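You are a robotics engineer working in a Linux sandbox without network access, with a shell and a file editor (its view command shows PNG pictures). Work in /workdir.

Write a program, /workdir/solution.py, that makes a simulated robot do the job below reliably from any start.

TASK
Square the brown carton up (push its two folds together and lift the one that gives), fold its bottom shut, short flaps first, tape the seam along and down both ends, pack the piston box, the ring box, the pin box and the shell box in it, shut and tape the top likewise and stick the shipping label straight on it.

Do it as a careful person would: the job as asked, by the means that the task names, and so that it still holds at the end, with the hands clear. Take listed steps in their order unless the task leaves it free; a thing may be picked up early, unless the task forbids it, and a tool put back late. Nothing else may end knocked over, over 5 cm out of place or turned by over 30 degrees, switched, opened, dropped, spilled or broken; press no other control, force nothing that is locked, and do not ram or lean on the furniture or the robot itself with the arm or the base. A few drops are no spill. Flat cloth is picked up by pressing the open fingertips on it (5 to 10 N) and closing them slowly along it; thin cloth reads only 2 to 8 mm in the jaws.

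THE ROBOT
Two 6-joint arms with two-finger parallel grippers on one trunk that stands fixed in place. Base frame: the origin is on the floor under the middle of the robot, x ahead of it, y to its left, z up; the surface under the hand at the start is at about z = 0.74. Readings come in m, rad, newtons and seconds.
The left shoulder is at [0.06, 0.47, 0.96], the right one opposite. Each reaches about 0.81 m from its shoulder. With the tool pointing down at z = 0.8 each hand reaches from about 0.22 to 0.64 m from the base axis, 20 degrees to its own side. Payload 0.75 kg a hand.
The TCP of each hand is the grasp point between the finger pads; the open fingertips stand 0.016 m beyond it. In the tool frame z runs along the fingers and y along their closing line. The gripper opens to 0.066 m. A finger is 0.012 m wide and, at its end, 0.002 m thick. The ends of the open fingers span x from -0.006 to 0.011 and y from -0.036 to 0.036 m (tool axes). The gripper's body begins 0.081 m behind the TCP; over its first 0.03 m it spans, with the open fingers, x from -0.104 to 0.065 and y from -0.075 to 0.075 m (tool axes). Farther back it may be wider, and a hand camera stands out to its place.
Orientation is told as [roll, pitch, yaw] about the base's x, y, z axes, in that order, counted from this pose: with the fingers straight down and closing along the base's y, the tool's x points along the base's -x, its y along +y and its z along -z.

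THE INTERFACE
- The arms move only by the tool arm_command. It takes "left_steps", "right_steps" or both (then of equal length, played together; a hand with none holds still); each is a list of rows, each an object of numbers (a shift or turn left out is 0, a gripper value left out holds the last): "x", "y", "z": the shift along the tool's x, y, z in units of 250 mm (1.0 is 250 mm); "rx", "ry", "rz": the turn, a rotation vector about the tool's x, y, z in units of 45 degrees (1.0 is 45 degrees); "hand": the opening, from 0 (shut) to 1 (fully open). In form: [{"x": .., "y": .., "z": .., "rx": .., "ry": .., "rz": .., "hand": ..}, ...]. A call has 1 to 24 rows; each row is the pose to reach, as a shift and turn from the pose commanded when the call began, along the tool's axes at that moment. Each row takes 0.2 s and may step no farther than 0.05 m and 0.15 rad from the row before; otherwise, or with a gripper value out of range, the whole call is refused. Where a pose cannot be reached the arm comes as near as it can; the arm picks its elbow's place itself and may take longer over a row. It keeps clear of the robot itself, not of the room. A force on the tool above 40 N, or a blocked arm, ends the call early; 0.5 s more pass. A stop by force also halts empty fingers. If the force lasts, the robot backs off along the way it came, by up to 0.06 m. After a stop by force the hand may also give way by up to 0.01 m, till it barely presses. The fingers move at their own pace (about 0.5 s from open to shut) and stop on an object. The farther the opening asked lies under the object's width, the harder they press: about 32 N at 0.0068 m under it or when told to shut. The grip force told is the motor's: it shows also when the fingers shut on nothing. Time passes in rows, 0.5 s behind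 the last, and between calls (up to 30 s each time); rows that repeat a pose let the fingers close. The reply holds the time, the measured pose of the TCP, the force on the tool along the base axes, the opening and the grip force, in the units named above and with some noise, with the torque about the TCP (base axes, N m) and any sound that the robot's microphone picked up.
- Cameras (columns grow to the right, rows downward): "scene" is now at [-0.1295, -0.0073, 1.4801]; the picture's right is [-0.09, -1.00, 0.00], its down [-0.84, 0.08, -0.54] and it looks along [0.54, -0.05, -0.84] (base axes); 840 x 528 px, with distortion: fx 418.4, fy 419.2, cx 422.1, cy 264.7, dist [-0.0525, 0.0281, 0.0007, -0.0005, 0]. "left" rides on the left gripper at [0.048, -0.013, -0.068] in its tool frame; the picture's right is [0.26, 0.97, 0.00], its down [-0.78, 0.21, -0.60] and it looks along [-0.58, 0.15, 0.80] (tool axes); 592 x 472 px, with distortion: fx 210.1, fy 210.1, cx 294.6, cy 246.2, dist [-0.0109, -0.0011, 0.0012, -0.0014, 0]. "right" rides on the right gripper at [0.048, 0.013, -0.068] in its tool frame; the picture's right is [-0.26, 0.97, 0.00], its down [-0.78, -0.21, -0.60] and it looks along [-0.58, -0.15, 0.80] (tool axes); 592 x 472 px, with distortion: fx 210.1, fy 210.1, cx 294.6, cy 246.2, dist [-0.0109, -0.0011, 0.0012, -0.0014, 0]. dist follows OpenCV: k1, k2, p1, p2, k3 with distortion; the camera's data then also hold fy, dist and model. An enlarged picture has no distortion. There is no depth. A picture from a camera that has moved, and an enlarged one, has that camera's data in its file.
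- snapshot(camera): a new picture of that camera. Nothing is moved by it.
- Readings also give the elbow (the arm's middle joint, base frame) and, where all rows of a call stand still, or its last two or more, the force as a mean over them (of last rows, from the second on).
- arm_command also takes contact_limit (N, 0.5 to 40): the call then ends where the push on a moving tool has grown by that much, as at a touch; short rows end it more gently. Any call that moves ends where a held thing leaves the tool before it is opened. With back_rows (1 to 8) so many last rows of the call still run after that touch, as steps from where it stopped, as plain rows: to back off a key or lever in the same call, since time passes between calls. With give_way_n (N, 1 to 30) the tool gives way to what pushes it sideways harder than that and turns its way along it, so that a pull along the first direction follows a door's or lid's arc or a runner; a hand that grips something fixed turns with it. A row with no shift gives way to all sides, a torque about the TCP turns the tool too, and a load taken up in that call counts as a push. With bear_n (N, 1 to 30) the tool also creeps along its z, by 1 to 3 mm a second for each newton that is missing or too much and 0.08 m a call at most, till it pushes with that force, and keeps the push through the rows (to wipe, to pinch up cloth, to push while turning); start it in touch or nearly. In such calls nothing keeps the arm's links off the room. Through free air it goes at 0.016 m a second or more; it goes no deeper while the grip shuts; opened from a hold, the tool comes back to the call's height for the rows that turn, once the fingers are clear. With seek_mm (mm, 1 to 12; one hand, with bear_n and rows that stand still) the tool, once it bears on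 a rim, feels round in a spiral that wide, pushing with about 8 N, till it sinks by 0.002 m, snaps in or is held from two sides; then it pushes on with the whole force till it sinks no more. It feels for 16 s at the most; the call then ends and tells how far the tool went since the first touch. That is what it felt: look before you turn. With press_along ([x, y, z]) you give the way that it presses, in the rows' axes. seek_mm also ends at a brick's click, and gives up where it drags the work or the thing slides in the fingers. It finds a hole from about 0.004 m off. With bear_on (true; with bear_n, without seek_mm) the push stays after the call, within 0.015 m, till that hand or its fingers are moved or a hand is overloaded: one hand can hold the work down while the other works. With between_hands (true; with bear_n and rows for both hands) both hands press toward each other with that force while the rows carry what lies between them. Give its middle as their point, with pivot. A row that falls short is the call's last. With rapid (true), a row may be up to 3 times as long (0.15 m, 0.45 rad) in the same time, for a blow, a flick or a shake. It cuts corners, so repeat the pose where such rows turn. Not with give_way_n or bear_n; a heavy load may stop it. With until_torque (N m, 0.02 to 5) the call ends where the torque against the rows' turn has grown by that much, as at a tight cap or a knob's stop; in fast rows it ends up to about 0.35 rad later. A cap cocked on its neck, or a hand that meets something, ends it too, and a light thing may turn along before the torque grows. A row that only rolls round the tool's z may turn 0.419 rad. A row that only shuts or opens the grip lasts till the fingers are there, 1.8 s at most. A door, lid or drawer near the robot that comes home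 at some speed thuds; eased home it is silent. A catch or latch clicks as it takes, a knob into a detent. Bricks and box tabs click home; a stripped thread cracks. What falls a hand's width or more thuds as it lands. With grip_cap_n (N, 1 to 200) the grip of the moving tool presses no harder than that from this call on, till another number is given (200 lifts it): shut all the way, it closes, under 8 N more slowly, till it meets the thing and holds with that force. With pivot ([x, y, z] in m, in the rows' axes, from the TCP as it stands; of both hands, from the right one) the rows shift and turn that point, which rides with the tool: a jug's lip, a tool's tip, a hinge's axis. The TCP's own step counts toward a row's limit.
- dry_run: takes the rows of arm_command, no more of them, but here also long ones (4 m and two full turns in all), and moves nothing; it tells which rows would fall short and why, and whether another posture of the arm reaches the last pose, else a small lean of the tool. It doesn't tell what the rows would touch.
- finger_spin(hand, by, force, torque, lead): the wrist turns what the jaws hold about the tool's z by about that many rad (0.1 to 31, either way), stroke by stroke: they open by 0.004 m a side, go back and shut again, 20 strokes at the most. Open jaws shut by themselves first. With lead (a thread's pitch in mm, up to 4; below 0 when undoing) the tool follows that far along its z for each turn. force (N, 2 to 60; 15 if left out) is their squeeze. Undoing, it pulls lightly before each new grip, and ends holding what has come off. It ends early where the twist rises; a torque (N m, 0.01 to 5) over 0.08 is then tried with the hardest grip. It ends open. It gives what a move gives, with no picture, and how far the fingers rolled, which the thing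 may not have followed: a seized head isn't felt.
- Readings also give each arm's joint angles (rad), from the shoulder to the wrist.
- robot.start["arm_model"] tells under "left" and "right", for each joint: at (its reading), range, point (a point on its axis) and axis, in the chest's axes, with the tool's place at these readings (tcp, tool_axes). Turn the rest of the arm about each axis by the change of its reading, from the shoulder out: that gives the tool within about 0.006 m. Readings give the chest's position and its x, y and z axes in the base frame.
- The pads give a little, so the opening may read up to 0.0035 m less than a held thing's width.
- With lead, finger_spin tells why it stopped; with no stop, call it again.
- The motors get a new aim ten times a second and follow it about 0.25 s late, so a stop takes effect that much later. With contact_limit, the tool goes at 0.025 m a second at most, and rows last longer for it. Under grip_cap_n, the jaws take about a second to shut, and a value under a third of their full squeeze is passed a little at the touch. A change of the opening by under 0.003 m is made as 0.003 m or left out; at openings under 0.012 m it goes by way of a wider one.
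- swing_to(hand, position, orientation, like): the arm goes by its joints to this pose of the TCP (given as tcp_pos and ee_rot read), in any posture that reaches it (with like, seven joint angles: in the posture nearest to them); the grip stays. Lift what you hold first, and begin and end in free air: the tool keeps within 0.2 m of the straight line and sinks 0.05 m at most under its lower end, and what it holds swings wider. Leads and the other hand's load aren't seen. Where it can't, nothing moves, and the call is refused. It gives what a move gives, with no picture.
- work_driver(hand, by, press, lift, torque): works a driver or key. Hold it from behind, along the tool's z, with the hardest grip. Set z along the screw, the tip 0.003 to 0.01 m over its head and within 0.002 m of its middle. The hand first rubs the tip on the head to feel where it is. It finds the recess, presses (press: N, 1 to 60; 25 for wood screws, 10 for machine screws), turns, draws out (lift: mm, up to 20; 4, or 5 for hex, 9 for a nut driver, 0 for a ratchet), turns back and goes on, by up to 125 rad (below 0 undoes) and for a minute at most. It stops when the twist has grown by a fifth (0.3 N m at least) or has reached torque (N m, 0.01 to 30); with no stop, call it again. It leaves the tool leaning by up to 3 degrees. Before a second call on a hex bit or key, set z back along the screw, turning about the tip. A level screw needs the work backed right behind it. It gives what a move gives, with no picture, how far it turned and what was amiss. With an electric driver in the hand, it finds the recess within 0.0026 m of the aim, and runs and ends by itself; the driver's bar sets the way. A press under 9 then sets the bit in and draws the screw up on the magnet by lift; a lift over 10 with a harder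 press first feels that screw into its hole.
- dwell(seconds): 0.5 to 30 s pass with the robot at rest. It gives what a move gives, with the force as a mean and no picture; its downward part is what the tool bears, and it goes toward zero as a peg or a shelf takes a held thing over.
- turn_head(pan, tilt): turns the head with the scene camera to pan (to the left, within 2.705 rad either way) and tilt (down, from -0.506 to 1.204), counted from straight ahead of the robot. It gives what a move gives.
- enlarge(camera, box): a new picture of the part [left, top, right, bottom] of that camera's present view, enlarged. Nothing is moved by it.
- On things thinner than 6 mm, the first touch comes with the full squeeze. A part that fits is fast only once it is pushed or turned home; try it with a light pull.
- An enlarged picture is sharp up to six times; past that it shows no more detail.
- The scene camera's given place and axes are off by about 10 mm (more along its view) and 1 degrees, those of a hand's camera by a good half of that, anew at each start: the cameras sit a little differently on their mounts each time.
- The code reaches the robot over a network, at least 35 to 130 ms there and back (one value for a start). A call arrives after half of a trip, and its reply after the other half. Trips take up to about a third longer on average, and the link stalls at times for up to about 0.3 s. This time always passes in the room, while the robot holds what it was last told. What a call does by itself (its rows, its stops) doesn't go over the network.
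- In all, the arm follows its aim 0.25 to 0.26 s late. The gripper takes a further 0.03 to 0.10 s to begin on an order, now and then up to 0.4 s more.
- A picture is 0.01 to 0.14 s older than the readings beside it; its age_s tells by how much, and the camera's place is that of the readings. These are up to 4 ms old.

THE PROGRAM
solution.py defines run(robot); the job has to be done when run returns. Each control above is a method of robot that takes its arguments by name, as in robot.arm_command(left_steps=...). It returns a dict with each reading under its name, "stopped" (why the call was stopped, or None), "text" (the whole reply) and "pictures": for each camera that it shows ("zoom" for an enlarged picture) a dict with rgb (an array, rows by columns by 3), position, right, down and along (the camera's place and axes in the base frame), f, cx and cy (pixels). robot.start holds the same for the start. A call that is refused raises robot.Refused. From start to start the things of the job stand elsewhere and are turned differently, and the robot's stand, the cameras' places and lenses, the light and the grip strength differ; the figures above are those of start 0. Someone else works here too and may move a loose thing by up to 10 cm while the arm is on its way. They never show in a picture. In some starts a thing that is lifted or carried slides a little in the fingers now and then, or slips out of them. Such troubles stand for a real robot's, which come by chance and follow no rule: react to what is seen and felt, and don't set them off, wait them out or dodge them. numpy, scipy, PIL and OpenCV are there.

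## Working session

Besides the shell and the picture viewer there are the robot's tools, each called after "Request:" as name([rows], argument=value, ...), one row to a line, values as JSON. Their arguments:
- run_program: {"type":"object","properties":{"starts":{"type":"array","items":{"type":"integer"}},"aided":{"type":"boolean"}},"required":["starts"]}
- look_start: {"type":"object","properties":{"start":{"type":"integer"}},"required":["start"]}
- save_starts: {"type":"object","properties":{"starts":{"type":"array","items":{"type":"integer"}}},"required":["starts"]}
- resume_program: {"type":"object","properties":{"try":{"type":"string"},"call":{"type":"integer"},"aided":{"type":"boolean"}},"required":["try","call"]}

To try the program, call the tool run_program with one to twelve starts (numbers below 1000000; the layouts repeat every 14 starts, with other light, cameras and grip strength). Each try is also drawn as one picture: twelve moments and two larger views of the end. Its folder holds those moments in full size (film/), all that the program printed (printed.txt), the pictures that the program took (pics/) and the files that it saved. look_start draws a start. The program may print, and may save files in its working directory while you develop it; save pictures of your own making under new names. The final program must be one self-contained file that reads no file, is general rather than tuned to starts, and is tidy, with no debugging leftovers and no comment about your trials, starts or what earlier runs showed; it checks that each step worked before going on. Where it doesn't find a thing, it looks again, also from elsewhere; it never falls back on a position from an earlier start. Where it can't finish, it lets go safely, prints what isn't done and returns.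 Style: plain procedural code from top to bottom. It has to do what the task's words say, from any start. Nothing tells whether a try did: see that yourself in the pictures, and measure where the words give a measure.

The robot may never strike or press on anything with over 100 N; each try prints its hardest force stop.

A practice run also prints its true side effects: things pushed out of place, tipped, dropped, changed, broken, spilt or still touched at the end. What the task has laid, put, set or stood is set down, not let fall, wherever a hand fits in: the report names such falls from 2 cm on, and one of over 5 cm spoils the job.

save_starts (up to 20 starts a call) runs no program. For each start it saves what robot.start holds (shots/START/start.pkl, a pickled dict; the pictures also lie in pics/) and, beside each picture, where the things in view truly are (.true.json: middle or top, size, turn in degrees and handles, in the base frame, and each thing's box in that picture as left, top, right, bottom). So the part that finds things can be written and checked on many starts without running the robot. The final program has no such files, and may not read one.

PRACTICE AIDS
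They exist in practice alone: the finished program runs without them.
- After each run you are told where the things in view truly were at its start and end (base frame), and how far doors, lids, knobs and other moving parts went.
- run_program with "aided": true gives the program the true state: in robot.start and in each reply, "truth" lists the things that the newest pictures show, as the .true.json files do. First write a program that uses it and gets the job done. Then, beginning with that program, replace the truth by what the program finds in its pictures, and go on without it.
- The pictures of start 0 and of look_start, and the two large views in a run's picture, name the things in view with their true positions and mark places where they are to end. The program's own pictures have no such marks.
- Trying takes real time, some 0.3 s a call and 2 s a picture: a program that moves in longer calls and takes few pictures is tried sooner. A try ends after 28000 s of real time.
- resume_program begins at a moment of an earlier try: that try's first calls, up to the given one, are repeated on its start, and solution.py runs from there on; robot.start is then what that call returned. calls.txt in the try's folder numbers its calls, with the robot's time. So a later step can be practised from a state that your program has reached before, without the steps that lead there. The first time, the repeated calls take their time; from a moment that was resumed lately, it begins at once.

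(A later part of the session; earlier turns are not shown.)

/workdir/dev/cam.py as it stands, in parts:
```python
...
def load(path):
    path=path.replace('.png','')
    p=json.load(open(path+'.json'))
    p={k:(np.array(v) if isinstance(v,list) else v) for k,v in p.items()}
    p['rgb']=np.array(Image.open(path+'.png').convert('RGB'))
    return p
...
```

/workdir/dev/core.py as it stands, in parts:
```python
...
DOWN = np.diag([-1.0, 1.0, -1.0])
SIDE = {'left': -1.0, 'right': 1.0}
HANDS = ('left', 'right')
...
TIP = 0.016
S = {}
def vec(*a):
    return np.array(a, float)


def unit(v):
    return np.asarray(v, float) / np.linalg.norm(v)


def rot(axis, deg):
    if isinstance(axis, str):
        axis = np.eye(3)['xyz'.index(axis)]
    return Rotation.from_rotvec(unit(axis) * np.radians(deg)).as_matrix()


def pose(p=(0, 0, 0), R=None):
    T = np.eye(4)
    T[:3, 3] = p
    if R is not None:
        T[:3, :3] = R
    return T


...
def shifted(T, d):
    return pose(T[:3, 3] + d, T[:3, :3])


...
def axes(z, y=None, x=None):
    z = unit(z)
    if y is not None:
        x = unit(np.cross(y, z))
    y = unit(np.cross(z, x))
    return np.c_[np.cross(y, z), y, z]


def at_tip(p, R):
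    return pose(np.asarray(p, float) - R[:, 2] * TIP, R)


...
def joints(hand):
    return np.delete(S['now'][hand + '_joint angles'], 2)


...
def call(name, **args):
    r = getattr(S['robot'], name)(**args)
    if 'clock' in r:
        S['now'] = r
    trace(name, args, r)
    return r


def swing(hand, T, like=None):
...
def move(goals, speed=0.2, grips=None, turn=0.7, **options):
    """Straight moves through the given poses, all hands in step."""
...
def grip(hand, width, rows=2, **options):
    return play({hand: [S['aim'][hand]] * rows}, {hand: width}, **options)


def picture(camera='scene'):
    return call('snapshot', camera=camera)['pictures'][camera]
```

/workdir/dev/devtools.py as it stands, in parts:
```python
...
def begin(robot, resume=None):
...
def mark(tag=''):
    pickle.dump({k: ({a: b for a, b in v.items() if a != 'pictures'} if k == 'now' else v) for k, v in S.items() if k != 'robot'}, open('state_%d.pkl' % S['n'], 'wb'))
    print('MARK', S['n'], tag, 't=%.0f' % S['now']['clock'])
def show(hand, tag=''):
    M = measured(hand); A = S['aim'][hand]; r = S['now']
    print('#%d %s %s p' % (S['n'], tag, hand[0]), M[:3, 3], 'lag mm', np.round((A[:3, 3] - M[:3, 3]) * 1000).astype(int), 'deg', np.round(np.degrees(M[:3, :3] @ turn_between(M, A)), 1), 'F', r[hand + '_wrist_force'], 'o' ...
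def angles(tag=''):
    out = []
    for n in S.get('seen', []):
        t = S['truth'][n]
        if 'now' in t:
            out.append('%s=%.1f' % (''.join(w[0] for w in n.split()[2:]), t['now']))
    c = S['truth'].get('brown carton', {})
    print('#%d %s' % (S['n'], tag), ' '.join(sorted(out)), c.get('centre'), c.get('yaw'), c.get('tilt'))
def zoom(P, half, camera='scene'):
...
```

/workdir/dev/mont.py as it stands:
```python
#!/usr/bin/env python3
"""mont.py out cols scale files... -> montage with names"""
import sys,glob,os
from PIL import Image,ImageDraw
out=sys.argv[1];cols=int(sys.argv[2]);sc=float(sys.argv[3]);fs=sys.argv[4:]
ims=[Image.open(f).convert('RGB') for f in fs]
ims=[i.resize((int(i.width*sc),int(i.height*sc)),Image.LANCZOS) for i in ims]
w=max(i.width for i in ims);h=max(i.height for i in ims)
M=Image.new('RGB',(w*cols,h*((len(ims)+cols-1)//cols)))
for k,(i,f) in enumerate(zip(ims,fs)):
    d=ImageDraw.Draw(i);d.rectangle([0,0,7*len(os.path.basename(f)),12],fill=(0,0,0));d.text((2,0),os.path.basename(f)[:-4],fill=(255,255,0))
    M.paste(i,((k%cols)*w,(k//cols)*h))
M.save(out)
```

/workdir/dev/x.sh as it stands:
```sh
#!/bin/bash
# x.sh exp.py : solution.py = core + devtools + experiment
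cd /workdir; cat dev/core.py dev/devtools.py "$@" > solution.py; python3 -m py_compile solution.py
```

View /workdir/m1.png

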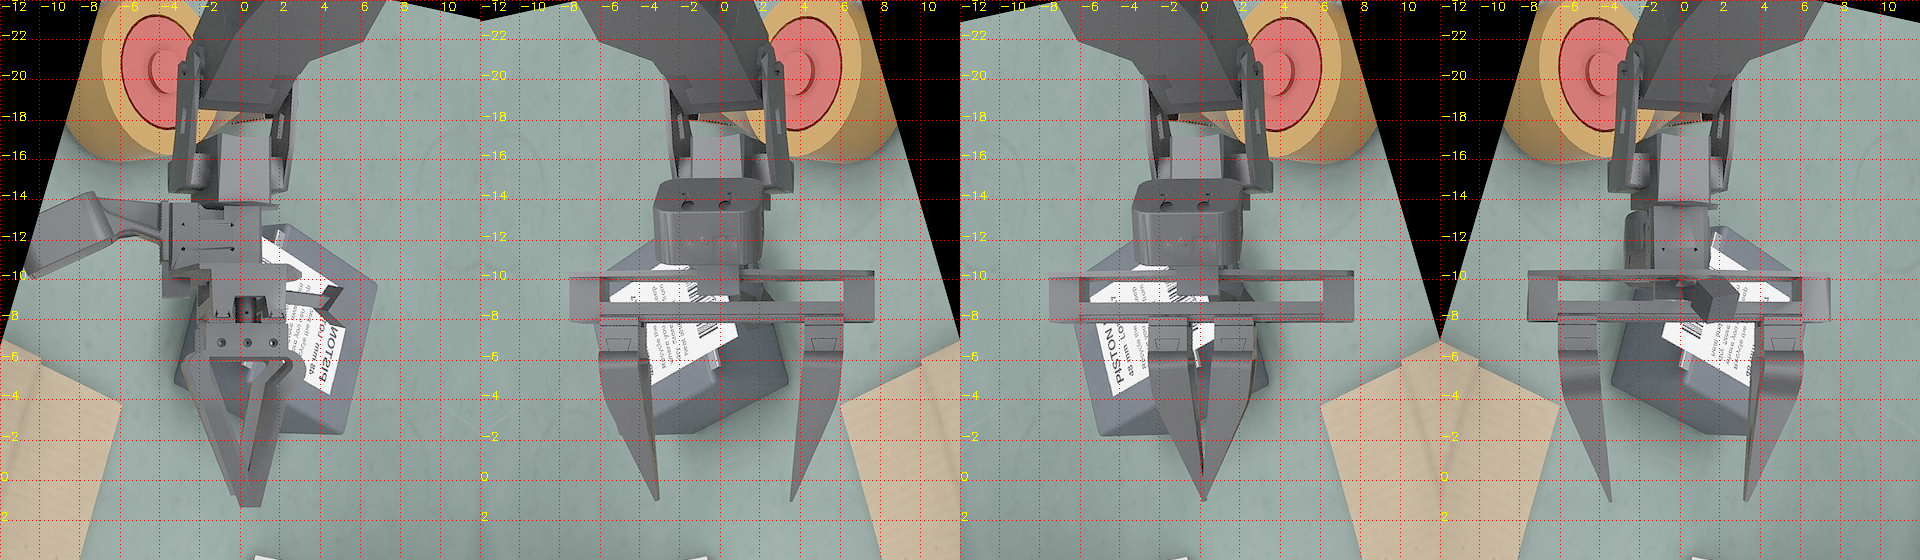

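```bash
cd /workdir
cat > dev/e1.py <<'EOF'

ROLLER = vec(0.235, -0.0335, 0)
def gun_truth():
    t = S['truth']['red tape gun']; print('   gun', t['centre'], t['yaw'], t['tilt'], t.get('handles'), t['foot_top_z'])
def gun_at(p, phi):
    # gun pose with roller centre at p; phi: direction of gun x in the world X-Z plane
    gx = vec(np.cos(np.radians(phi)), 0, np.sin(np.radians(phi))); gz = vec(0, -1, 0)
    R = np.c_[gx, np.cross(gz, gx), gz]
    return pose(np.array(p) - R @ ROLLER, R)
def run(robot):
    begin(robot)
    call('turn_head', pan=-0.2, tilt=0.8)
    G = pose((0.34, -0.469, 0.769), rot('z', 10))
    H = pose((0.038, 0, 0.002), rot('y', -30) @ DOWN)
    swing('right', shifted(G @ H, (0, 0, 0.12))); grip('right', 0.045)
    move({'right': shifted(G @ H, (0, 0, 0.04))}); show('right'); picture('right')
    move({'right': G @ H}, 0.05); show('right'); picture('right'); zoom((0.42, -0.45, 0.8), 0.2)
    grip('right', 0); show('right'); picture('right'); gun_truth()
    mark()
    move({'right': shifted(G @ H, (0, 0, 0.12))}, 0.1); show('right'); picture('right'); gun_truth(); zoom((0.42, -0.45, 0.9), 0.2)
    call('dwell', seconds=3); show('right'); gun_truth()
    move({'right': shifted(G @ H, (0, 0, 0.25))}, 0.15)
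    move({'right': gun_at((0.50, -0.12, 0.85), 285) @ H}, 0.15); show('right'); picture('right'); gun_truth(); zoom((0.47, -0.12, 0.9), 0.25)
    print(gun_at((0.50, -0.12, 0.85), 285), joints('right'))
    mark()
EOF
dev/x.sh dev/e1.py
python3 - <<'EOF'
import sys;sys.path.insert(0,'dev')
from cam import *
p=load('shots/6/pics/000_scene');q=load('shots/0/pics/000_scene')
Image.fromarray(np.hstack([p['rgb'],np.pad(load('runs/009_start6/pics/020_right')['rgb'],((0,56),(0,0),(0,0)))])).save('m1.png')
print(p['position'])
EOF
```

```text
[-1.3280e-01  4.0000e-04  1.4764e+00]
```

Request:
run_program(starts=[6], aided=true)

```text
start 6: the program ran to its end; ended at 21 s after 19 calls; force stops 0; side effects: pk gun is still touched; picture: runs/010_start6/film.png
truly, at the start (base frame, m): brown carton middle [0.415, 0.035, 0.742], turned -90.0 degrees; piston box middle [0.56, 0.275, 0.766], turned -33.0 degrees; brown carton inside top [0.37, 0.035, 0.818], turned -90.0 degrees; ring box middle [0.335, 0.339, 0.75], turned -177.0 degrees; pin box middle [0.611, 0.187, 0.752], turned -18.0 degrees; shell box middle [0.448, 0.37, 0.754], turned -120.0 degrees; shipping label middle [0.615, -0.31, 0.815], turned -90.0 degrees; brown carton back bottom flap middle [0.326, -0.115, 0.751], turned to 0.0 degrees (shut 90.0, open 0.0); brown carton back wall middle [0.415, -0.115, 0.751], turned to 178.0 degrees (shut 90.0, open 0.0); brown carton front bottom flap middle [0.326, 0.035, 0.742], turned to 0.0 degrees (shut 90.0, open 0.0); brown carton left bottom flap middle [0.33, 0.065, 0.748], turned to 0.0 degrees (shut 90.0, open 0.0); brown carton left wall middle [0.415, 0.065, 0.748], turned to 2.0 degrees (shut 90.0, open 0.0); brown carton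 back top flap middle [0.504, -0.115, 0.751], turned to 0.0 degrees (shut 90.0, open 0.0); brown carton front top flap middle [0.504, 0.035, 0.742], turned to 0.0 degrees (shut 90.0, open 0.0); brown carton left top flap middle [0.5, 0.065, 0.748], turned to 0.0 degrees (shut 90.0, open 0.0); label feeder middle [0.641, -0.31, 0.777], turned -90.0 degrees
truly, at the end (base frame, m): brown carton middle [0.415, 0.035, 0.742], turned -90.0 degrees; piston box middle [0.56, 0.275, 0.766], turned -33.0 degrees; brown carton inside top [0.37, 0.035, 0.818], turned -90.0 degrees; ring box middle [0.335, 0.339, 0.75], turned -177.0 degrees; pin box middle [0.611, 0.187, 0.752], turned -18.0 degrees; shell box middle [0.448, 0.37, 0.754], turned -120.0 degrees; shipping label middle [0.615, -0.31, 0.815], turned -90.0 degrees; red tape gun middle [0.505, -0.115, 0.987], turned 39.0 degrees; brown carton back top flap middle [0.504, -0.115, 0.751], turned to 0.0 degrees (shut 90.0, open 0.0); brown carton back wall middle [0.415, -0.115, 0.751], turned to 178.0 degrees (shut 90.0, open 0.0); brown carton back bottom flap middle [0.326, -0.115, 0.751], turned to 0.0 degrees (shut 90.0, open 0.0); brown carton front top flap middle [0.504, 0.035, 0.742], turned to 0.0 degrees (shut 90.0, open 0.0); brown carton left top flap middle [0.5, 0.065, 0.748], turned to 0.0 degrees (shut 90.0, open 0.0); brown carton left wall middle [0.415, 0.065, 0.748], turned to 2.0 degrees (shut 90.0, open 0.0); label feeder middle [0.641, -0.31, 0.777], turned -90.0 degrees; brown carton front bottom flap middle [0.326, 0.035, 0.742], turned to 0.0 degrees (shut 90.0, open 0.0)
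truly, parts that move: brown carton back bottom flap turns from 90 (shut) to 0 (open) degrees: 0 at the start, 0 to 0 on the way, 0 at the end; brown carton back wall turns from 90 (shut) to 0 (open) degrees: 178 at the start, 178 to 178 on the way, 178 at the end; brown carton front bottom flap turns from 90 (shut) to 0 (open) degrees: 0 at the start, 0 to 0 on the way, 0 at the end; brown carton left bottom flap turns from 90 (shut) to 0 (open) degrees: 0 at the start, 0 to 0 on the way, 0 at the end; brown carton left wall turns from 90 (shut) to 0 (open) degrees: 2 at the start, 2 to 2 on the way, 2 at the end; brown carton back top flap turns from 90 (shut) to 0 (open) degrees: 0 at the start, 0 to 0 on the way, 0 at the end; brown carton front top flap turns from 90 (shut) to 0 (open) degrees: 0 at the start, 0 to 0 on the way, 0 at the end; brown carton left top flap turns from 90 (shut) to 0 (open) degrees: 0 at the start, 0 to 0 on the way, 0 at the end
#4  r p [ 0.379 -0.465  0.812] lag mm [-1  2 -1] deg [ 0.1  0.3 -0.2] F [-0.1, 0.4, 0.3] o 0.0449 0.0
#6  r p [ 0.377 -0.462  0.771] lag mm [1 0 0] deg [ 0.2 -0.4 -0.3] F [-1.0, 0.0, 1.9] o 0.0449 0.0
#10  r p [ 0.377 -0.463  0.771] lag mm [1 1 0] deg [ 0.4 -0.3 -0.5] F [-0.5, 0.9, 3.0] o 0.0224 27.2
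   gun [0.429, -0.436, 0.769] 10.0 0 [[0.34, -0.47, 0.769]] [0.74, 0.798]
MARK 11  t=10
#12  r p [ 0.369 -0.462  0.874] lag mm [ 8 -1 17] deg [-0.2 -3.3 -0.2] F [-0.4, 0.9, -8.4] o 0.0218 28.1
   gun [0.416, -0.437, 0.861] 7.0 11 [[0.327, -0.466, 0.876]] [0.801, 0.92]
#15  r p [ 0.37  -0.462  0.876] lag mm [ 8 -1 15] deg [-0.1 -3.1 -0.4] F [1.1, 1.5, -7.3] o 0.0218 27.8
   gun [0.417, -0.437, 0.862] 7.0 11 [[0.328, -0.466, 0.878]] [0.802, 0.921]
#17  r p [ 0.478 -0.127  1.033] lag mm [ 3  5 16] deg [ 1.7 -1.6 -0.6] F [-5.4, -3.3, -4.0] o 0.0218 27.4
   gun [0.504, -0.115, 0.987] 38.0 97 [[0.472, -0.128, 1.075]] [0.823, 1.151]
[[ 0.259  0.966  0.     0.472]
 [ 0.     0.    -1.    -0.12 ]
 [-0.966  0.259  0.     1.086]
 [ 0.     0.     0.     1.   ]] [0.412 0.307 1.576 1.126 0.958 1.278]
MARK 19  t=21
```

View /workdir/m1.png

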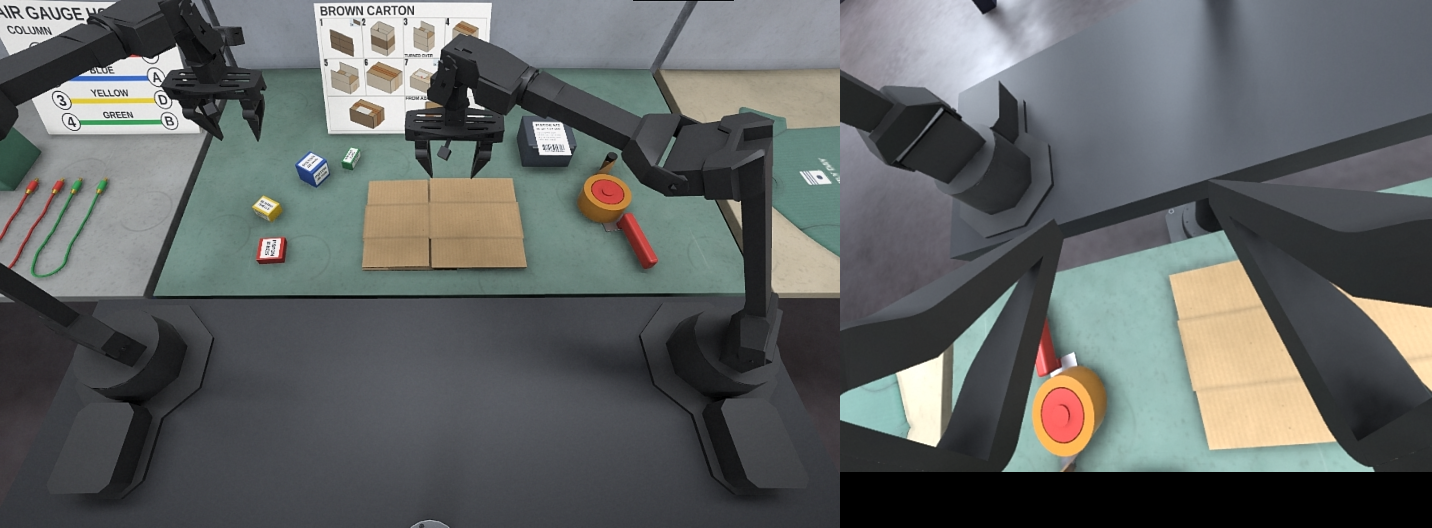

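```bash
cd /workdir/runs/010_start6/pics; ../../../dev/mont.py /workdir/m1.png 3 0.72 $(ls *.png | grep -v scene | tail -6)
```

```text
(no output)
```

View /workdir/m1.png

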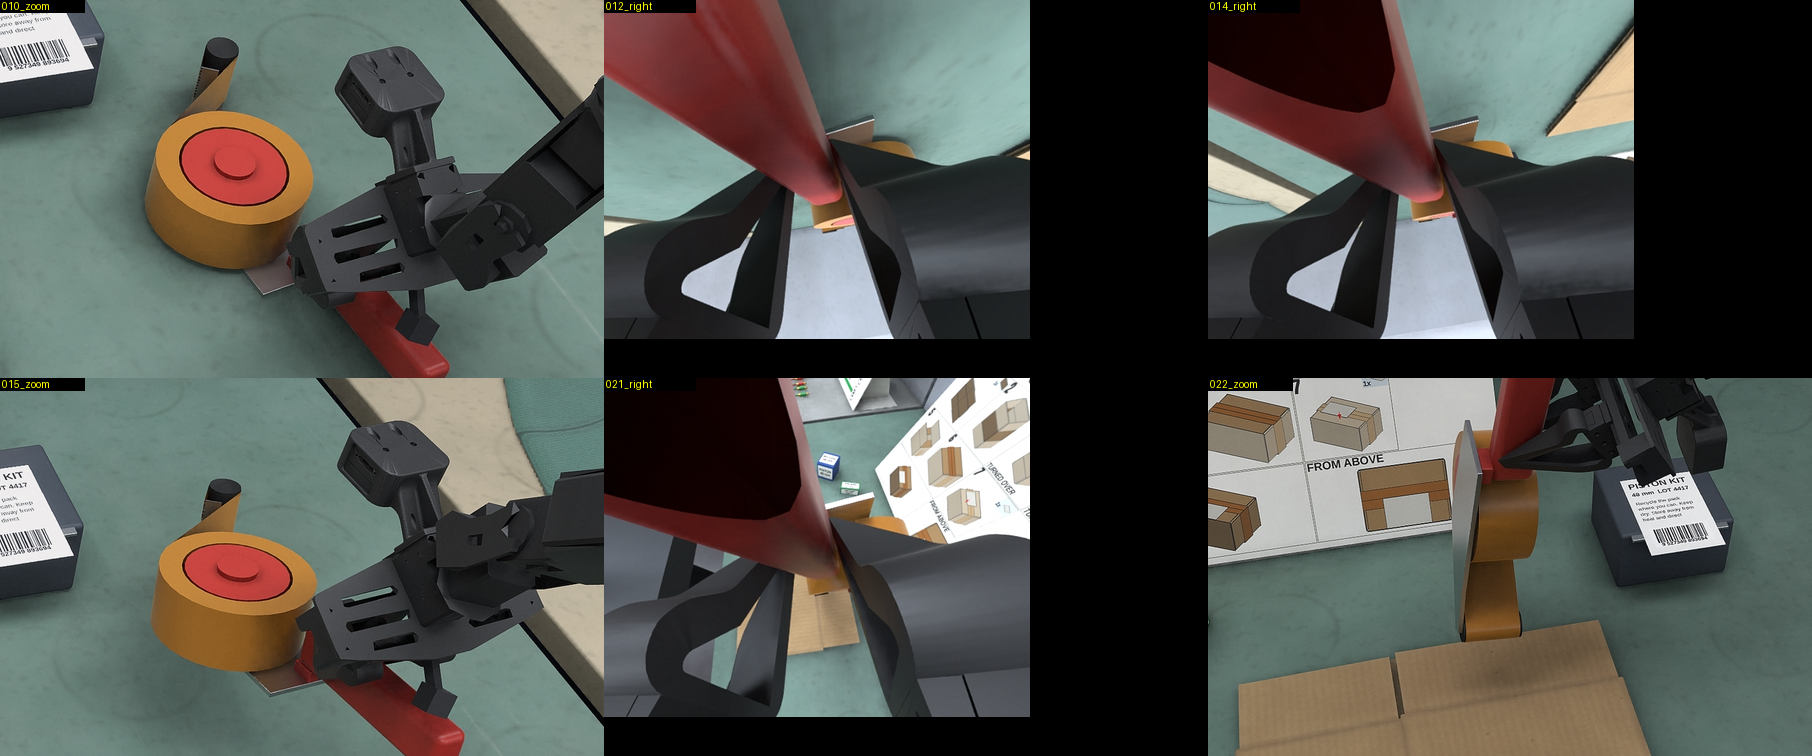

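```bash
cd /workdir; cat >> dev/devtools.py <<'EOF'
def look_pose(hand, pos, target, up=(0, 0, -1)):
    al = unit(np.array(target, float) - pos); ri = unit(np.cross(al, up)); dn = np.cross(al, ri)
    s = -SIDE[hand]
    C = np.array([[s * 0.2588, 0.9659, 0], [-0.775, s * 0.2077, -0.597], [-0.577, s * 0.1545, 0.802]]).T
    u, _, vt = np.linalg.svd(np.c_[ri, dn, al] @ C.T); R = u @ vt
    return pose(np.array(pos) - R @ vec(0.048, -s * 0.013, -0.068), R)
def hzoom(hand, box):
    return call('enlarge', camera=hand, box=box)
EOF
cat > dev/e1.py <<'EOF'

ROLLER = vec(0.235, -0.0335, 0)
def gun_truth():
    t = S['truth']['red tape gun']; d = np.array(t['centre']) - t['handles'][0]
    print('   gun', t['centre'], t['yaw'], t['tilt'], 'phi %.0f side %.0f' % (np.degrees(np.arctan2(d[2], d[0])) % 360 + 10.3, np.degrees(np.arcsin(d[1] / np.linalg.norm(d)))), t['foot_top_z'], S['truth']['brown carton']['centre'], [n for n in S['seen'] if 'tape' in n])
def gun_at(p, phi):
    gx = vec(np.cos(np.radians(phi)), 0, np.sin(np.radians(phi))); gz = vec(0, -1, 0)
    R = np.c_[gx, np.cross(gz, gx), gz]
    return pose(np.array(p) - R @ ROLLER, R)
def run(robot):
    begin(robot, ('010_start6', 19))
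    H = pose((0.038, 0, 0.002), rot('y', -37) @ DOWN)
    swing('left', look_pose('left', vec(0.42, 0.08, 0.88), (0.42, -0.12, 0.86)))
    def step(p, phi, v=0.05):
        move({'right': gun_at(p, phi) @ H}, v, turn=0.3); show('right', (p, phi)); hzoom('left', [146, 60, 446, 300]); gun_truth()
    step((0.47, -0.12, 0.79), 285)
    step((0.47, -0.12, 0.762), 285)
    zoom((0.45, -0.12, 0.8), 0.15)
    step((0.43, -0.12, 0.762), 285)
    step((0.37, -0.12, 0.762), 285)
    mark()
    step((0.36, -0.12, 0.78), 260)
    zoom((0.42, -0.12, 0.8), 0.15)
    step((0.35, -0.12, 0.78), 240)
    step((0.34, -0.12, 0.81), 235)
    step((0.33, -0.12, 0.86), 235)
    zoom((0.42, -0.12, 0.8), 0.15)
EOF
dev/x.sh dev/e1.py
```

```text
(no output)
```

Request:
resume_program(try="010_start6", call=19, aided=true)

```text
start 6: the program ran to its end; ended at 37 s after 20 calls; force stops 0; side effects: pk gun is still touched; picture: runs/011_start6/film.png
truly, at the start (base frame, m): brown carton middle [0.415, 0.035, 0.742], turned -90.0 degrees; piston box middle [0.56, 0.275, 0.766], turned -33.0 degrees; brown carton inside top [0.37, 0.035, 0.818], turned -90.0 degrees; ring box middle [0.335, 0.339, 0.75], turned -177.0 degrees; pin box middle [0.611, 0.187, 0.752], turned -18.0 degrees; shell box middle [0.448, 0.37, 0.754], turned -120.0 degrees; shipping label middle [0.615, -0.31, 0.815], turned -90.0 degrees; brown carton back bottom flap middle [0.326, -0.115, 0.751], turned to 0.0 degrees (shut 90.0, open 0.0); brown carton back wall middle [0.415, -0.115, 0.751], turned to 178.0 degrees (shut 90.0, open 0.0); brown carton front bottom flap middle [0.326, 0.035, 0.742], turned to 0.0 degrees (shut 90.0, open 0.0); brown carton left bottom flap middle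 [0.33, 0.065, 0.748], turned to 0.0 degrees (shut 90.0, open 0.0); brown carton left wall middle [0.415, 0.065, 0.748], turned to 2.0 degrees (shut 90.0, open 0.0); brown carton back top flap middle [0.504, -0.115, 0.751], turned to 0.0 degrees (shut 90.0, open 0.0); brown carton front top flap middle [0.504, 0.035, 0.742], turned to 0.0 degrees (shut 90.0, open 0.0); brown carton left top flap middle [0.5, 0.065, 0.748], turned to 0.0 degrees (shut 90.0, open 0.0); label feeder middle [0.641, -0.31, 0.777], turned -90.0 degrees
truly, at the end (base frame, m): brown carton middle [0.415, 0.035, 0.742], turned -90.0 degrees; piston box middle [0.56, 0.275, 0.766], turned -33.0 degrees; brown carton inside top [0.37, 0.035, 0.818], turned -90.0 degrees; ring box middle [0.335, 0.339, 0.75], turned -177.0 degrees; pin box middle [0.611, 0.187, 0.752], turned -18.0 degrees; shell box middle [0.448, 0.37, 0.754], turned -120.0 degrees; shipping label middle [0.615, -0.31, 0.815], turned -90.0 degrees; red tape gun middle [0.451, -0.121, 0.914], turned -180.0 degrees; brown carton left wall middle [0.415, 0.065, 0.748], turned to 2.0 degrees (shut 90.0, open 0.0); brown carton front top flap middle [0.504, 0.035, 0.742], turned to -0.0 degrees (shut 90.0, open 0.0); brown carton left top flap middle [0.5, 0.065, 0.748], turned to 0.0 degrees (shut 90.0, open 0.0); brown carton front bottom flap middle [0.326, 0.035, 0.742], turned to -0.0 degrees (shut 90.0, open 0.0); brown carton left bottom flap middle [0.33, 0.065, 0.748], turned to 0.0 degrees (shut 90.0, open 0.0); brown carton back wall middle [0.415, -0.115, 0.751], turned to 178.0 degrees (shut 90.0, open 0.0); brown carton back top flap middle [0.504, -0.115, 0.751], turned to 0.0 degrees (shut 90.0, open 0.0); brown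 carton back bottom flap middle [0.326, -0.115, 0.751], turned to 0.3 degrees (shut 90.0, open 0.0)
truly, parts that move: brown carton back bottom flap turns from 90 (shut) to 0 (open) degrees: 0 at the start, 0 to 0.3 on the way, 0.3 at the end; brown carton back wall turns from 90 (shut) to 0 (open) degrees: 178 at the start, 178 to 178 on the way, 178 at the end; brown carton front bottom flap turns from 90 (shut) to 0 (open) degrees: 0 at the start, 0 to 0 on the way, -0 at the end; brown carton left bottom flap turns from 90 (shut) to 0 (open) degrees: 0 at the start, 0 to 0 on the way, 0 at the end; brown carton left wall turns from 90 (shut) to 0 (open) degrees: 2 at the start, 2 to 2 on the way, 2 at the end; brown carton back top flap turns from 90 (shut) to 0 (open) degrees: 0 at the start, 0 to 0 on the way, 0 at the end; brown carton front top flap turns from 90 (shut) to 0 (open) degrees: 0 at the start, 0 to 0 on the way, -0 at the end; brown carton left top flap turns from 90 (shut) to 0 (open) degrees: 0 at the start, 0 to 0 on the way, 0 at the end
#21 ((0.47, -0.12, 0.79), 285) r p [ 0.452 -0.124  0.962] lag mm [ 0  2 27] deg [ 1.5 -2.5 -0.1] F [4.5, 2.3, -5.5] o 0.0218 27.9
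   gun [0.477, -0.119, 0.914] 3.0 91 phi 300 side 1 [0.753, 1.076] [0.415, 0.035, 0.742] ['red tape gun']
#23 ((0.47, -0.12, 0.762), 285) r p [ 0.451 -0.122  0.958] lag mm [0 0 3] deg [ 0.6 -0.5  0.1] F [1.6, 0.0, 1.3] o 0.0218 28.2
   gun [0.479, -0.116, 0.912] 8.0 92 phi 302 side 1 [0.748, 1.075] [0.415, 0.035, 0.745] ['red tape gun']
#26 ((0.43, -0.12, 0.762), 285) r p [ 0.416 -0.123  0.958] lag mm [-5  1  3] deg [ 0.3 -0.3  0.2] F [5.3, 2.6, 6.4] o 0.0218 27.9
   gun [0.444, -0.117, 0.912] 9.0 92 phi 302 side 1 [0.748, 1.075] [0.415, 0.035, 0.745] ['red tape gun']
#28 ((0.37, -0.12, 0.762), 285) r p [ 0.357 -0.122  0.958] lag mm [-6  0  3] deg [ 0.2 -0.2  0.2] F [5.4, 1.9, 6.7] o 0.0218 27.9
   gun [0.385, -0.116, 0.912] 9.0 92 phi 303 side 1 [0.748, 1.075] [0.415, 0.035, 0.745] ['red tape gun']
MARK 29  t=30
#30 ((0.36, -0.12, 0.78), 260) r p [ 0.423 -0.124  0.957] lag mm [ 4  2 11] deg [ 1.2 -0.8 -0.1] F [-5.4, -2.3, -4.6] o 0.0218 27.8
   gun [0.428, -0.121, 0.904] 178.0 90 phi 276 side 0 [0.739, 1.068] [0.415, 0.035, 0.742] ['red tape gun']
#33 ((0.35, -0.12, 0.78), 240) r p [ 0.472 -0.124  0.92 ] lag mm [ 6  2 14] deg [ 1.2 -0.2 -0.4] F [-7.3, -1.8, -3.3] o 0.0218 27.7
   gun [0.459, -0.121, 0.869] 180.0 89 phi 257 side 0 [0.706, 1.031] [0.415, 0.035, 0.742] ['red tape gun']
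#35 ((0.34, -0.12, 0.81), 235) r p [ 0.476 -0.123  0.937] lag mm [ 5  1 15] deg [ 1.3 -0.4 -0.8] F [-8.1, -2.8, -4.2] o 0.0218 27.8
   gun [0.458, -0.121, 0.888] -180.0 89 phi 252 side -1 [0.729, 1.047] [0.415, 0.035, 0.742] ['red tape gun']
#37 ((0.33, -0.12, 0.86), 235) r p [ 0.471 -0.123  0.963] lag mm [-1  1 39] deg [ 2.  -3.2 -0.1] F [-1.3, -0.5, -7.2] o 0.0218 28.6
   gun [0.451, -0.121, 0.914] -180.0 88 phi 249 side -1 [0.757, 1.071] [0.415, 0.035, 0.742] ['red tape gun']
```

```bash
cd /workdir/runs/011_start6/pics; ../../../dev/mont.py /workdir/m1.png 4 0.58 $(ls *zoom.png | tail -11)
```

```text
(no output)
```

View /workdir/m1.png

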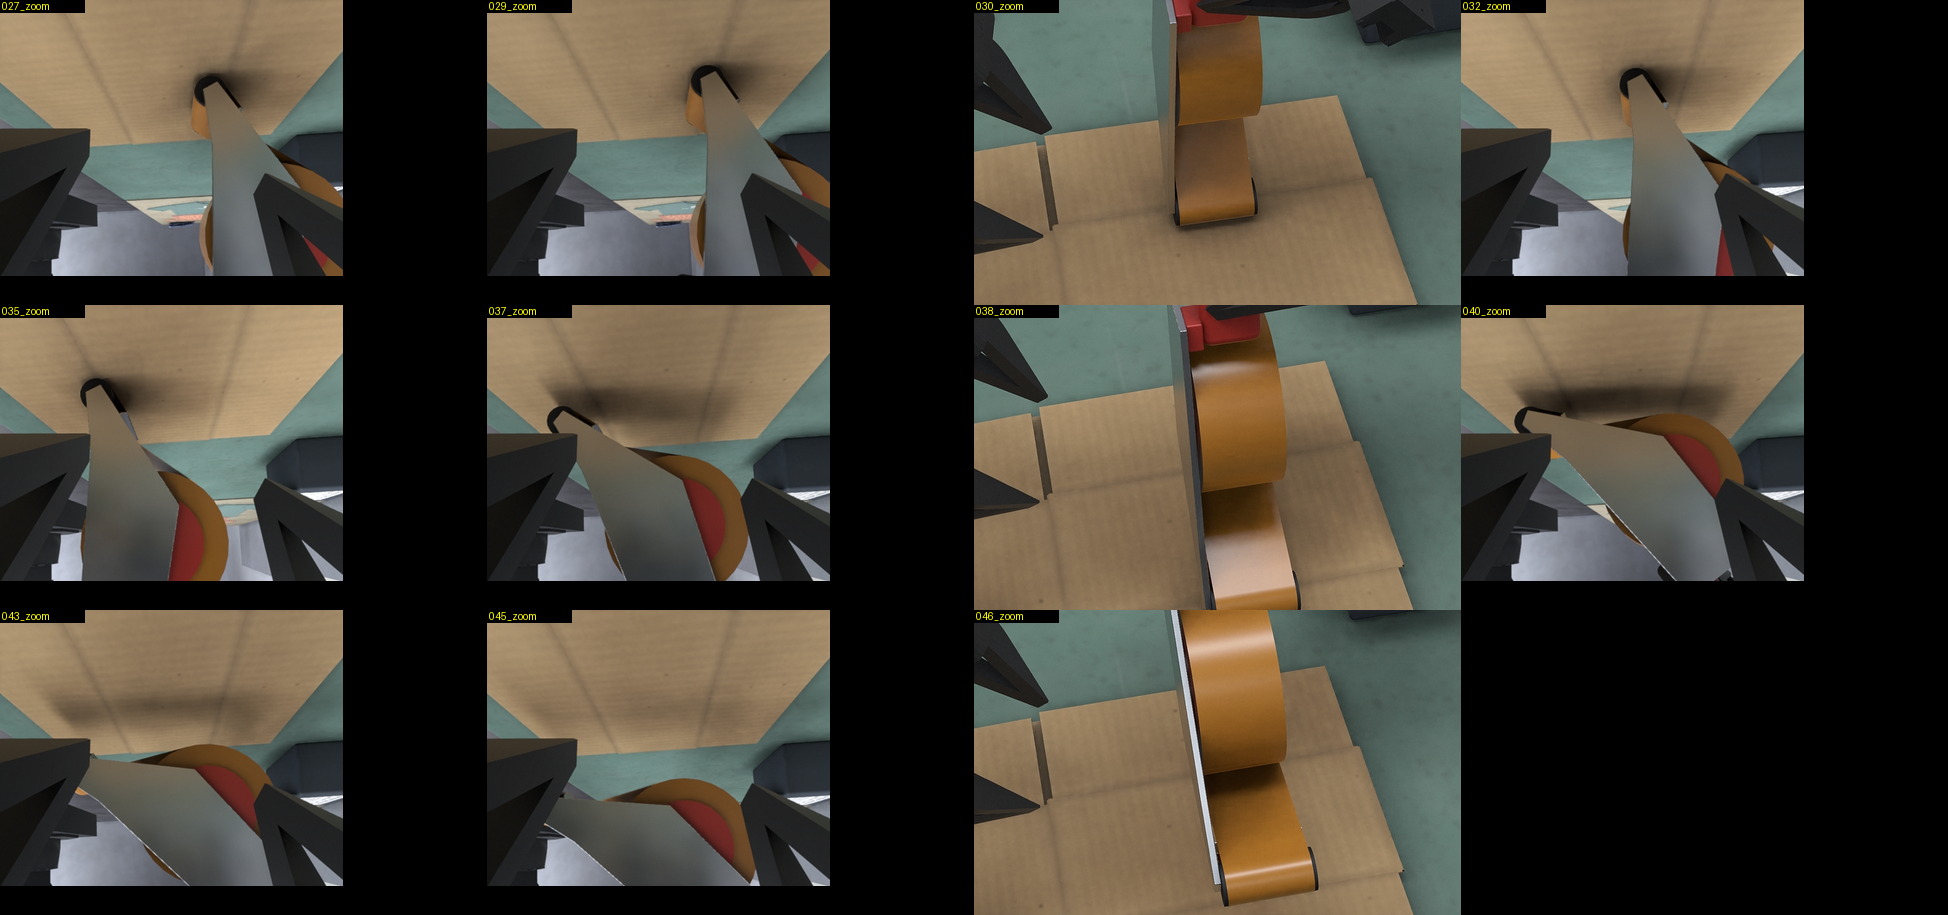

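```bash
cd /workdir; python3 - <<'EOF'
s=open('dev/e1.py').read()
s=s.replace("% 360 + 10.3","% 360 - 10.3")
i=s.index("    step((0.47, -0.12, 0.79), 285)")
s=s[:i]+'''    step((0.47, -0.10, 0.79), 285)
    step((0.47, -0.10, 0.748), 285)
    step((0.42, -0.10, 0.748), 285)
    step((0.41, -0.10, 0.80), 285)
    step((0.44, -0.10, 0.79), 245)
    step((0.44, -0.10, 0.755), 245)
    step((0.39, -0.10, 0.755), 245)
    step((0.38, -0.10, 0.81), 255)
    zoom((0.42, -0.12, 0.8), 0.15)
'''
s=s.replace("vec(0.42, 0.08, 0.88), (0.42, -0.12, 0.86)","vec(0.44, 0.09, 0.87), (0.44, -0.10, 0.84)")
open('dev/e1.py','w').write(s)
EOF
dev/x.sh dev/e1.py
```

```text
(no output)
```

Request:
resume_program(try="010_start6", call=19, aided=true)

```text
start 6: the program ran to its end; ended at 41 s after 18 calls; force stops 0; side effects: pk gun is still touched; picture: runs/012_start6/film.png
truly, at the start (base frame, m): brown carton middle [0.415, 0.035, 0.742], turned -90.0 degrees; piston box middle [0.56, 0.275, 0.766], turned -33.0 degrees; brown carton inside top [0.37, 0.035, 0.818], turned -90.0 degrees; ring box middle [0.335, 0.339, 0.75], turned -177.0 degrees; pin box middle [0.611, 0.187, 0.752], turned -18.0 degrees; shell box middle [0.448, 0.37, 0.754], turned -120.0 degrees; shipping label middle [0.615, -0.31, 0.815], turned -90.0 degrees; brown carton back bottom flap middle [0.326, -0.115, 0.751], turned to 0.0 degrees (shut 90.0, open 0.0); brown carton back wall middle [0.415, -0.115, 0.751], turned to 178.0 degrees (shut 90.0, open 0.0); brown carton front bottom flap middle [0.326, 0.035, 0.742], turned to 0.0 degrees (shut 90.0, open 0.0); brown carton left bottom flap middle [0.33, 0.065, 0.748], turned to 0.0 degrees (shut 90.0, open 0.0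); brown carton left wall middle [0.415, 0.065, 0.748], turned to 2.0 degrees (shut 90.0, open 0.0); brown carton back top flap middle [0.504, -0.115, 0.751], turned to 0.0 degrees (shut 90.0, open 0.0); brown carton front top flap middle [0.504, 0.035, 0.742], turned to 0.0 degrees (shut 90.0, open 0.0); brown carton left top flap middle [0.5, 0.065, 0.748], turned to 0.0 degrees (shut 90.0, open 0.0); label feeder middle [0.641, -0.31, 0.777], turned -90.0 degrees
truly, at the end (base frame, m): brown carton middle [0.415, 0.035, 0.742], turned -90.0 degrees; piston box middle [0.56, 0.275, 0.766], turned -33.0 degrees; brown carton inside top [0.37, 0.035, 0.818], turned -90.0 degrees; ring box middle [0.335, 0.339, 0.75], turned -177.0 degrees; pin box middle [0.611, 0.187, 0.752], turned -18.0 degrees; shell box middle [0.448, 0.37, 0.754], turned -120.0 degrees; shipping label middle [0.615, -0.31, 0.815], turned -90.0 degrees; red tape gun middle [0.462, -0.103, 0.905], turned -177.0 degrees; brown carton left wall middle [0.415, 0.065, 0.748], turned to 2.0 degrees (shut 90.0, open 0.0); brown carton front top flap middle [0.504, 0.035, 0.742], turned to 0.0 degrees (shut 90.0, open 0.0); brown carton left top flap middle [0.5, 0.065, 0.748], turned to 0.0 degrees (shut 90.0, open 0.0); brown carton front bottom flap middle [0.326, 0.035, 0.742], turned to -0.0 degrees (shut 90.0, open 0.0); brown carton left bottom flap middle [0.33, 0.065, 0.748], turned to 0.0 degrees (shut 90.0, open 0.0); brown carton back wall middle [0.415, -0.115, 0.751], turned to 178.0 degrees (shut 90.0, open 0.0); brown carton back top flap middle [0.504, -0.115, 0.751], turned to 0.0 degrees (shut 90.0, open 0.0); brown carton back bottom flap middle [0.326, -0.115, 0.751], turned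 to 0.2 degrees (shut 90.0, open 0.0)
truly, parts that move: brown carton back bottom flap turns from 90 (shut) to 0 (open) degrees: 0 at the start, 0 to 0.2 on the way, 0.2 at the end; brown carton back wall turns from 90 (shut) to 0 (open) degrees: 178 at the start, 178 to 178 on the way, 178 at the end; brown carton front bottom flap turns from 90 (shut) to 0 (open) degrees: 0 at the start, 0 to 0 on the way, -0 at the end; brown carton left bottom flap turns from 90 (shut) to 0 (open) degrees: 0 at the start, 0 to 0 on the way, 0 at the end; brown carton left wall turns from 90 (shut) to 0 (open) degrees: 2 at the start, 2 to 2 on the way, 2 at the end; brown carton back top flap turns from 90 (shut) to 0 (open) degrees: 0 at the start, 0 to 0 on the way, 0 at the end; brown carton front top flap turns from 90 (shut) to 0 (open) degrees: 0 at the start, 0 to 0 on the way, 0 at the end; brown carton left top flap turns from 90 (shut) to 0 (open) degrees: 0 at the start, 0 to 0 on the way, 0 at the end
#21 ((0.47, -0.1, 0.79), 285) r p [ 0.451 -0.103  0.977] lag mm [ 0  1 12] deg [ 0.9 -1.2 -0.2] F [1.5, 1.0, -3.4] o 0.0218 27.9
   gun [0.478, -0.098, 0.929] 6.0 91 phi 281 side 1 [0.767, 1.092] [0.415, 0.035, 0.742] ['red tape gun']
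#23 ((0.47, -0.1, 0.748), 285) r p [ 0.452 -0.101  0.958] lag mm [ -1  -2 -11] deg [-0.9  0.2  0.3] F [0.4, -1.3, 10.4] o 0.0218 27.8
   gun [0.48, -0.095, 0.912] 8.0 92 phi 281 side 1 [0.749, 1.076] [0.415, 0.035, 0.745] ['red tape gun']
#25 ((0.42, -0.1, 0.748), 285) r p [ 0.408 -0.102  0.958] lag mm [ -6   0 -11] deg [-1.   1.3  0.2] F [5.5, 1.6, 12.9] o 0.0218 28.6
   gun [0.437, -0.096, 0.913] 7.0 92 phi 283 side 1 [0.748, 1.077] [0.415, 0.035, 0.745] ['red tape gun']
#27 ((0.41, -0.1, 0.8), 285) r p [ 0.39  -0.106  0.966] lag mm [ 1  4 33] deg [ 2.5 -3.3  0.2] F [0.3, 0.5, -7.4] o 0.0218 27.8
   gun [0.416, -0.104, 0.918] -15.0 88 phi 279 side -2 [0.756, 1.08] [0.415, 0.035, 0.742] ['red tape gun']
#29 ((0.44, -0.1, 0.79), 245) r p [ 0.552 -0.104  0.936] lag mm [ 1  2 18] deg [ 1.6 -0.8 -0.4] F [-11.8, -3.4, -4.6] o 0.0218 28.2
   gun [0.544, -0.104, 0.883] -176.0 88 phi 241 side -2 [0.718, 1.049] [0.415, 0.035, 0.742] ['red tape gun']
#31 ((0.44, -0.1, 0.755), 245) r p [ 0.553 -0.103  0.915] lag mm [0 1 4] deg [ 1.  -1.1  0.3] F [2.2, 1.0, 1.9] o 0.0218 27.4
   gun [0.544, -0.102, 0.862] -178.0 88 phi 241 side -2 [0.697, 1.028] [0.415, 0.035, 0.745] ['red tape gun']
#33 ((0.39, -0.1, 0.755), 245) r p [ 0.502 -0.105  0.894] lag mm [ 1  3 26] deg [ 1.7 -4.3  1.2] F [8.4, 4.0, 1.2] o 0.0228 27.9
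   gun [0.486, -0.104, 0.845] -179.0 88 phi 232 side -1 [0.684, 1.005] [0.415, 0.035, 0.745] ['red tape gun']
#35 ((0.38, -0.1, 0.81), 255) r p [ 0.465 -0.104  0.958] lag mm [-2  2 34] deg [ 2.  -2.9 -0.1] F [8.3, 2.4, -5.7] o 0.0218 28.2
   gun [0.462, -0.103, 0.905] -177.0 88 phi 248 side -2 [0.738, 1.071] [0.415, 0.035, 0.742] ['red tape gun']
```

```bash
cd /workdir; cat > dev/last.sh <<'EOF'
#!/bin/bash
# last.sh pattern n cols scale : montage of last n matching pictures of newest run
d=$(ls -d /workdir/runs/* | tail -1); cd $d/pics; /workdir/dev/mont.py /workdir/m1.png $3 $4 $(ls *.png | grep -E "$1" | sort -n | tail -$2); echo $d
EOF
chmod +x dev/last.sh; dev/last.sh zoom 9 5 0.46
```

```text
/workdir/runs/012_start6
```

View /workdir/m1.png

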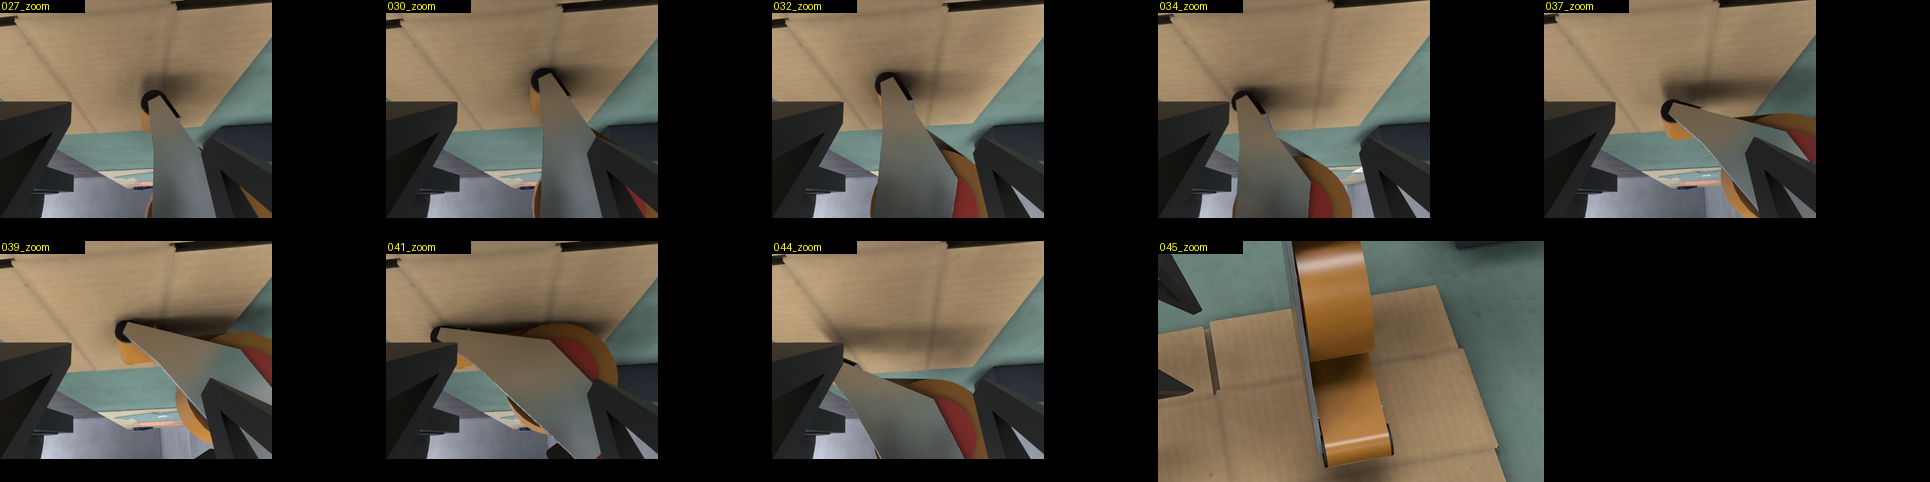

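```bash
cd /workdir
cat > dev/e1.py <<'EOF'

def arc(a, r, x=0.415, y0=-0.075):
    return at_tip((x, y0 - r * np.cos(np.radians(a)), 0.745 + r * np.sin(np.radians(a))), rot('x', 45) @ rot('z', 90) @ DOWN)
def walls():
    return {n.split()[2] + n.split()[-1][0] + n.split()[-2][0]: t['centre'] for n, t in S['truth'].items() if n in S['seen'] and 'wall' in n}
def on_face(B, c, n, u, tilt):
    R = rot(u, tilt) @ axes(n, y=u)
    corner = vec(0.009 if R[:, 0] @ n > 0 else -0.006, 0, TIP)
    reach = (R @ corner) @ n
    return B @ pose(np.array(c) - R[:, 2] * TIP - np.array(n) * (reach - TIP * (R[:, 2] @ n)), R)
def run(robot):
    begin(robot, ('008_start6', 32))
    move({'right': [arc(147, 0.135)]}, 0.05); angles()
    move({'right': [arc(120, 0.14), arc(100, 0.14), arc(80, 0.15), arc(65, 0.18)]}, 0.1); picture(); angles(); print(walls())
    c = S['truth']['brown carton']; B = pose((c['centre'][0], c['centre'][1], 0.818), rot('z', c['yaw'] + 90))
    def both(B, gap, tilt):
        return {'left': on_face(B, (0, 0.1085 + gap, 0), vec(0, -1, 0), vec(1, 0, 0), tilt), 'right': on_face(B, (0, -0.1085 - gap, 0), vec(0, 1, 0), vec(-1, 0, 0), tilt)}
    g = both(B, 0.03, 40)
    swing('left', shifted(g['left'], (0, 0, 0.06))); grip('left', 0.06); grip('right', 0.06)
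    move(g); print(joints('left'), joints('right'))
    move(both(B, -0.008, 40), 0.04); show('left'); show('right'); picture(); angles()
    path = {'left': [], 'right': []}
    for t in np.linspace(0, 1, 10)[1:]:
        a = 90 * t
        h = 0.128 * np.sin(np.radians(a)) + 0.0785 * np.cos(np.radians(a)) + 0.015 * min(1, 4 * t)
        Bt = pose(B[:3, 3] * (1 - t) + t * vec(0.38, 0, 0), rot('z', (c['yaw'] + 90) * (1 - t)) @ rot('y', a)); Bt[2, 3] = 0.74 + h
        for k, T in both(Bt, -0.008, 40 - 55 * t).items(): path[k].append(T)
    move(path, 0.08, turn=0.4); show('left'); show('right'); picture(); angles(); print(walls())
    Bt[2, 3] = 0.867
    move(both(Bt, -0.008, -15), 0.04); move(both(Bt, 0.03, -15), 0.05); picture(); angles(); print(walls())
    mark()
    def flap(s, a, r, tilt):
        p = vec(0.388, s * (0.105 - r * np.sin(np.radians(a)) + 0.0045 * np.cos(np.radians(a))), 0.914 + r * np.cos(np.radians(a)) + 0.0045 * np.sin(np.radians(a)))
        return at_tip(p, rot('x', -s * tilt) @ rot('y', -10) @ DOWN)
    move({h: shifted(S['aim'][h], (0, -SIDE[h] * 0.02, 0.1)) for h in HANDS})
    for h in HANDS: swing(h, flap(-SIDE[h], -25, 0.07, 40)); grip(h, 0)
    for way in ([(0, 0.062, 40), (30, 0.06, 35), (60, 0.055, 30), (90, 0.05, 22)], [(120, 0.045, 15), (146, 0.045, 10)], [(120, 0.045, 15), (90, 0.05, 20), (40, 0.08, 30)]):
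        move({h: [flap(-SIDE[h], *w) for w in way] for h in HANDS}, 0.06); show('left'); show('right'); picture(); angles()
    mark()
EOF
dev/x.sh dev/e1.py
```

```text
(no output)
```

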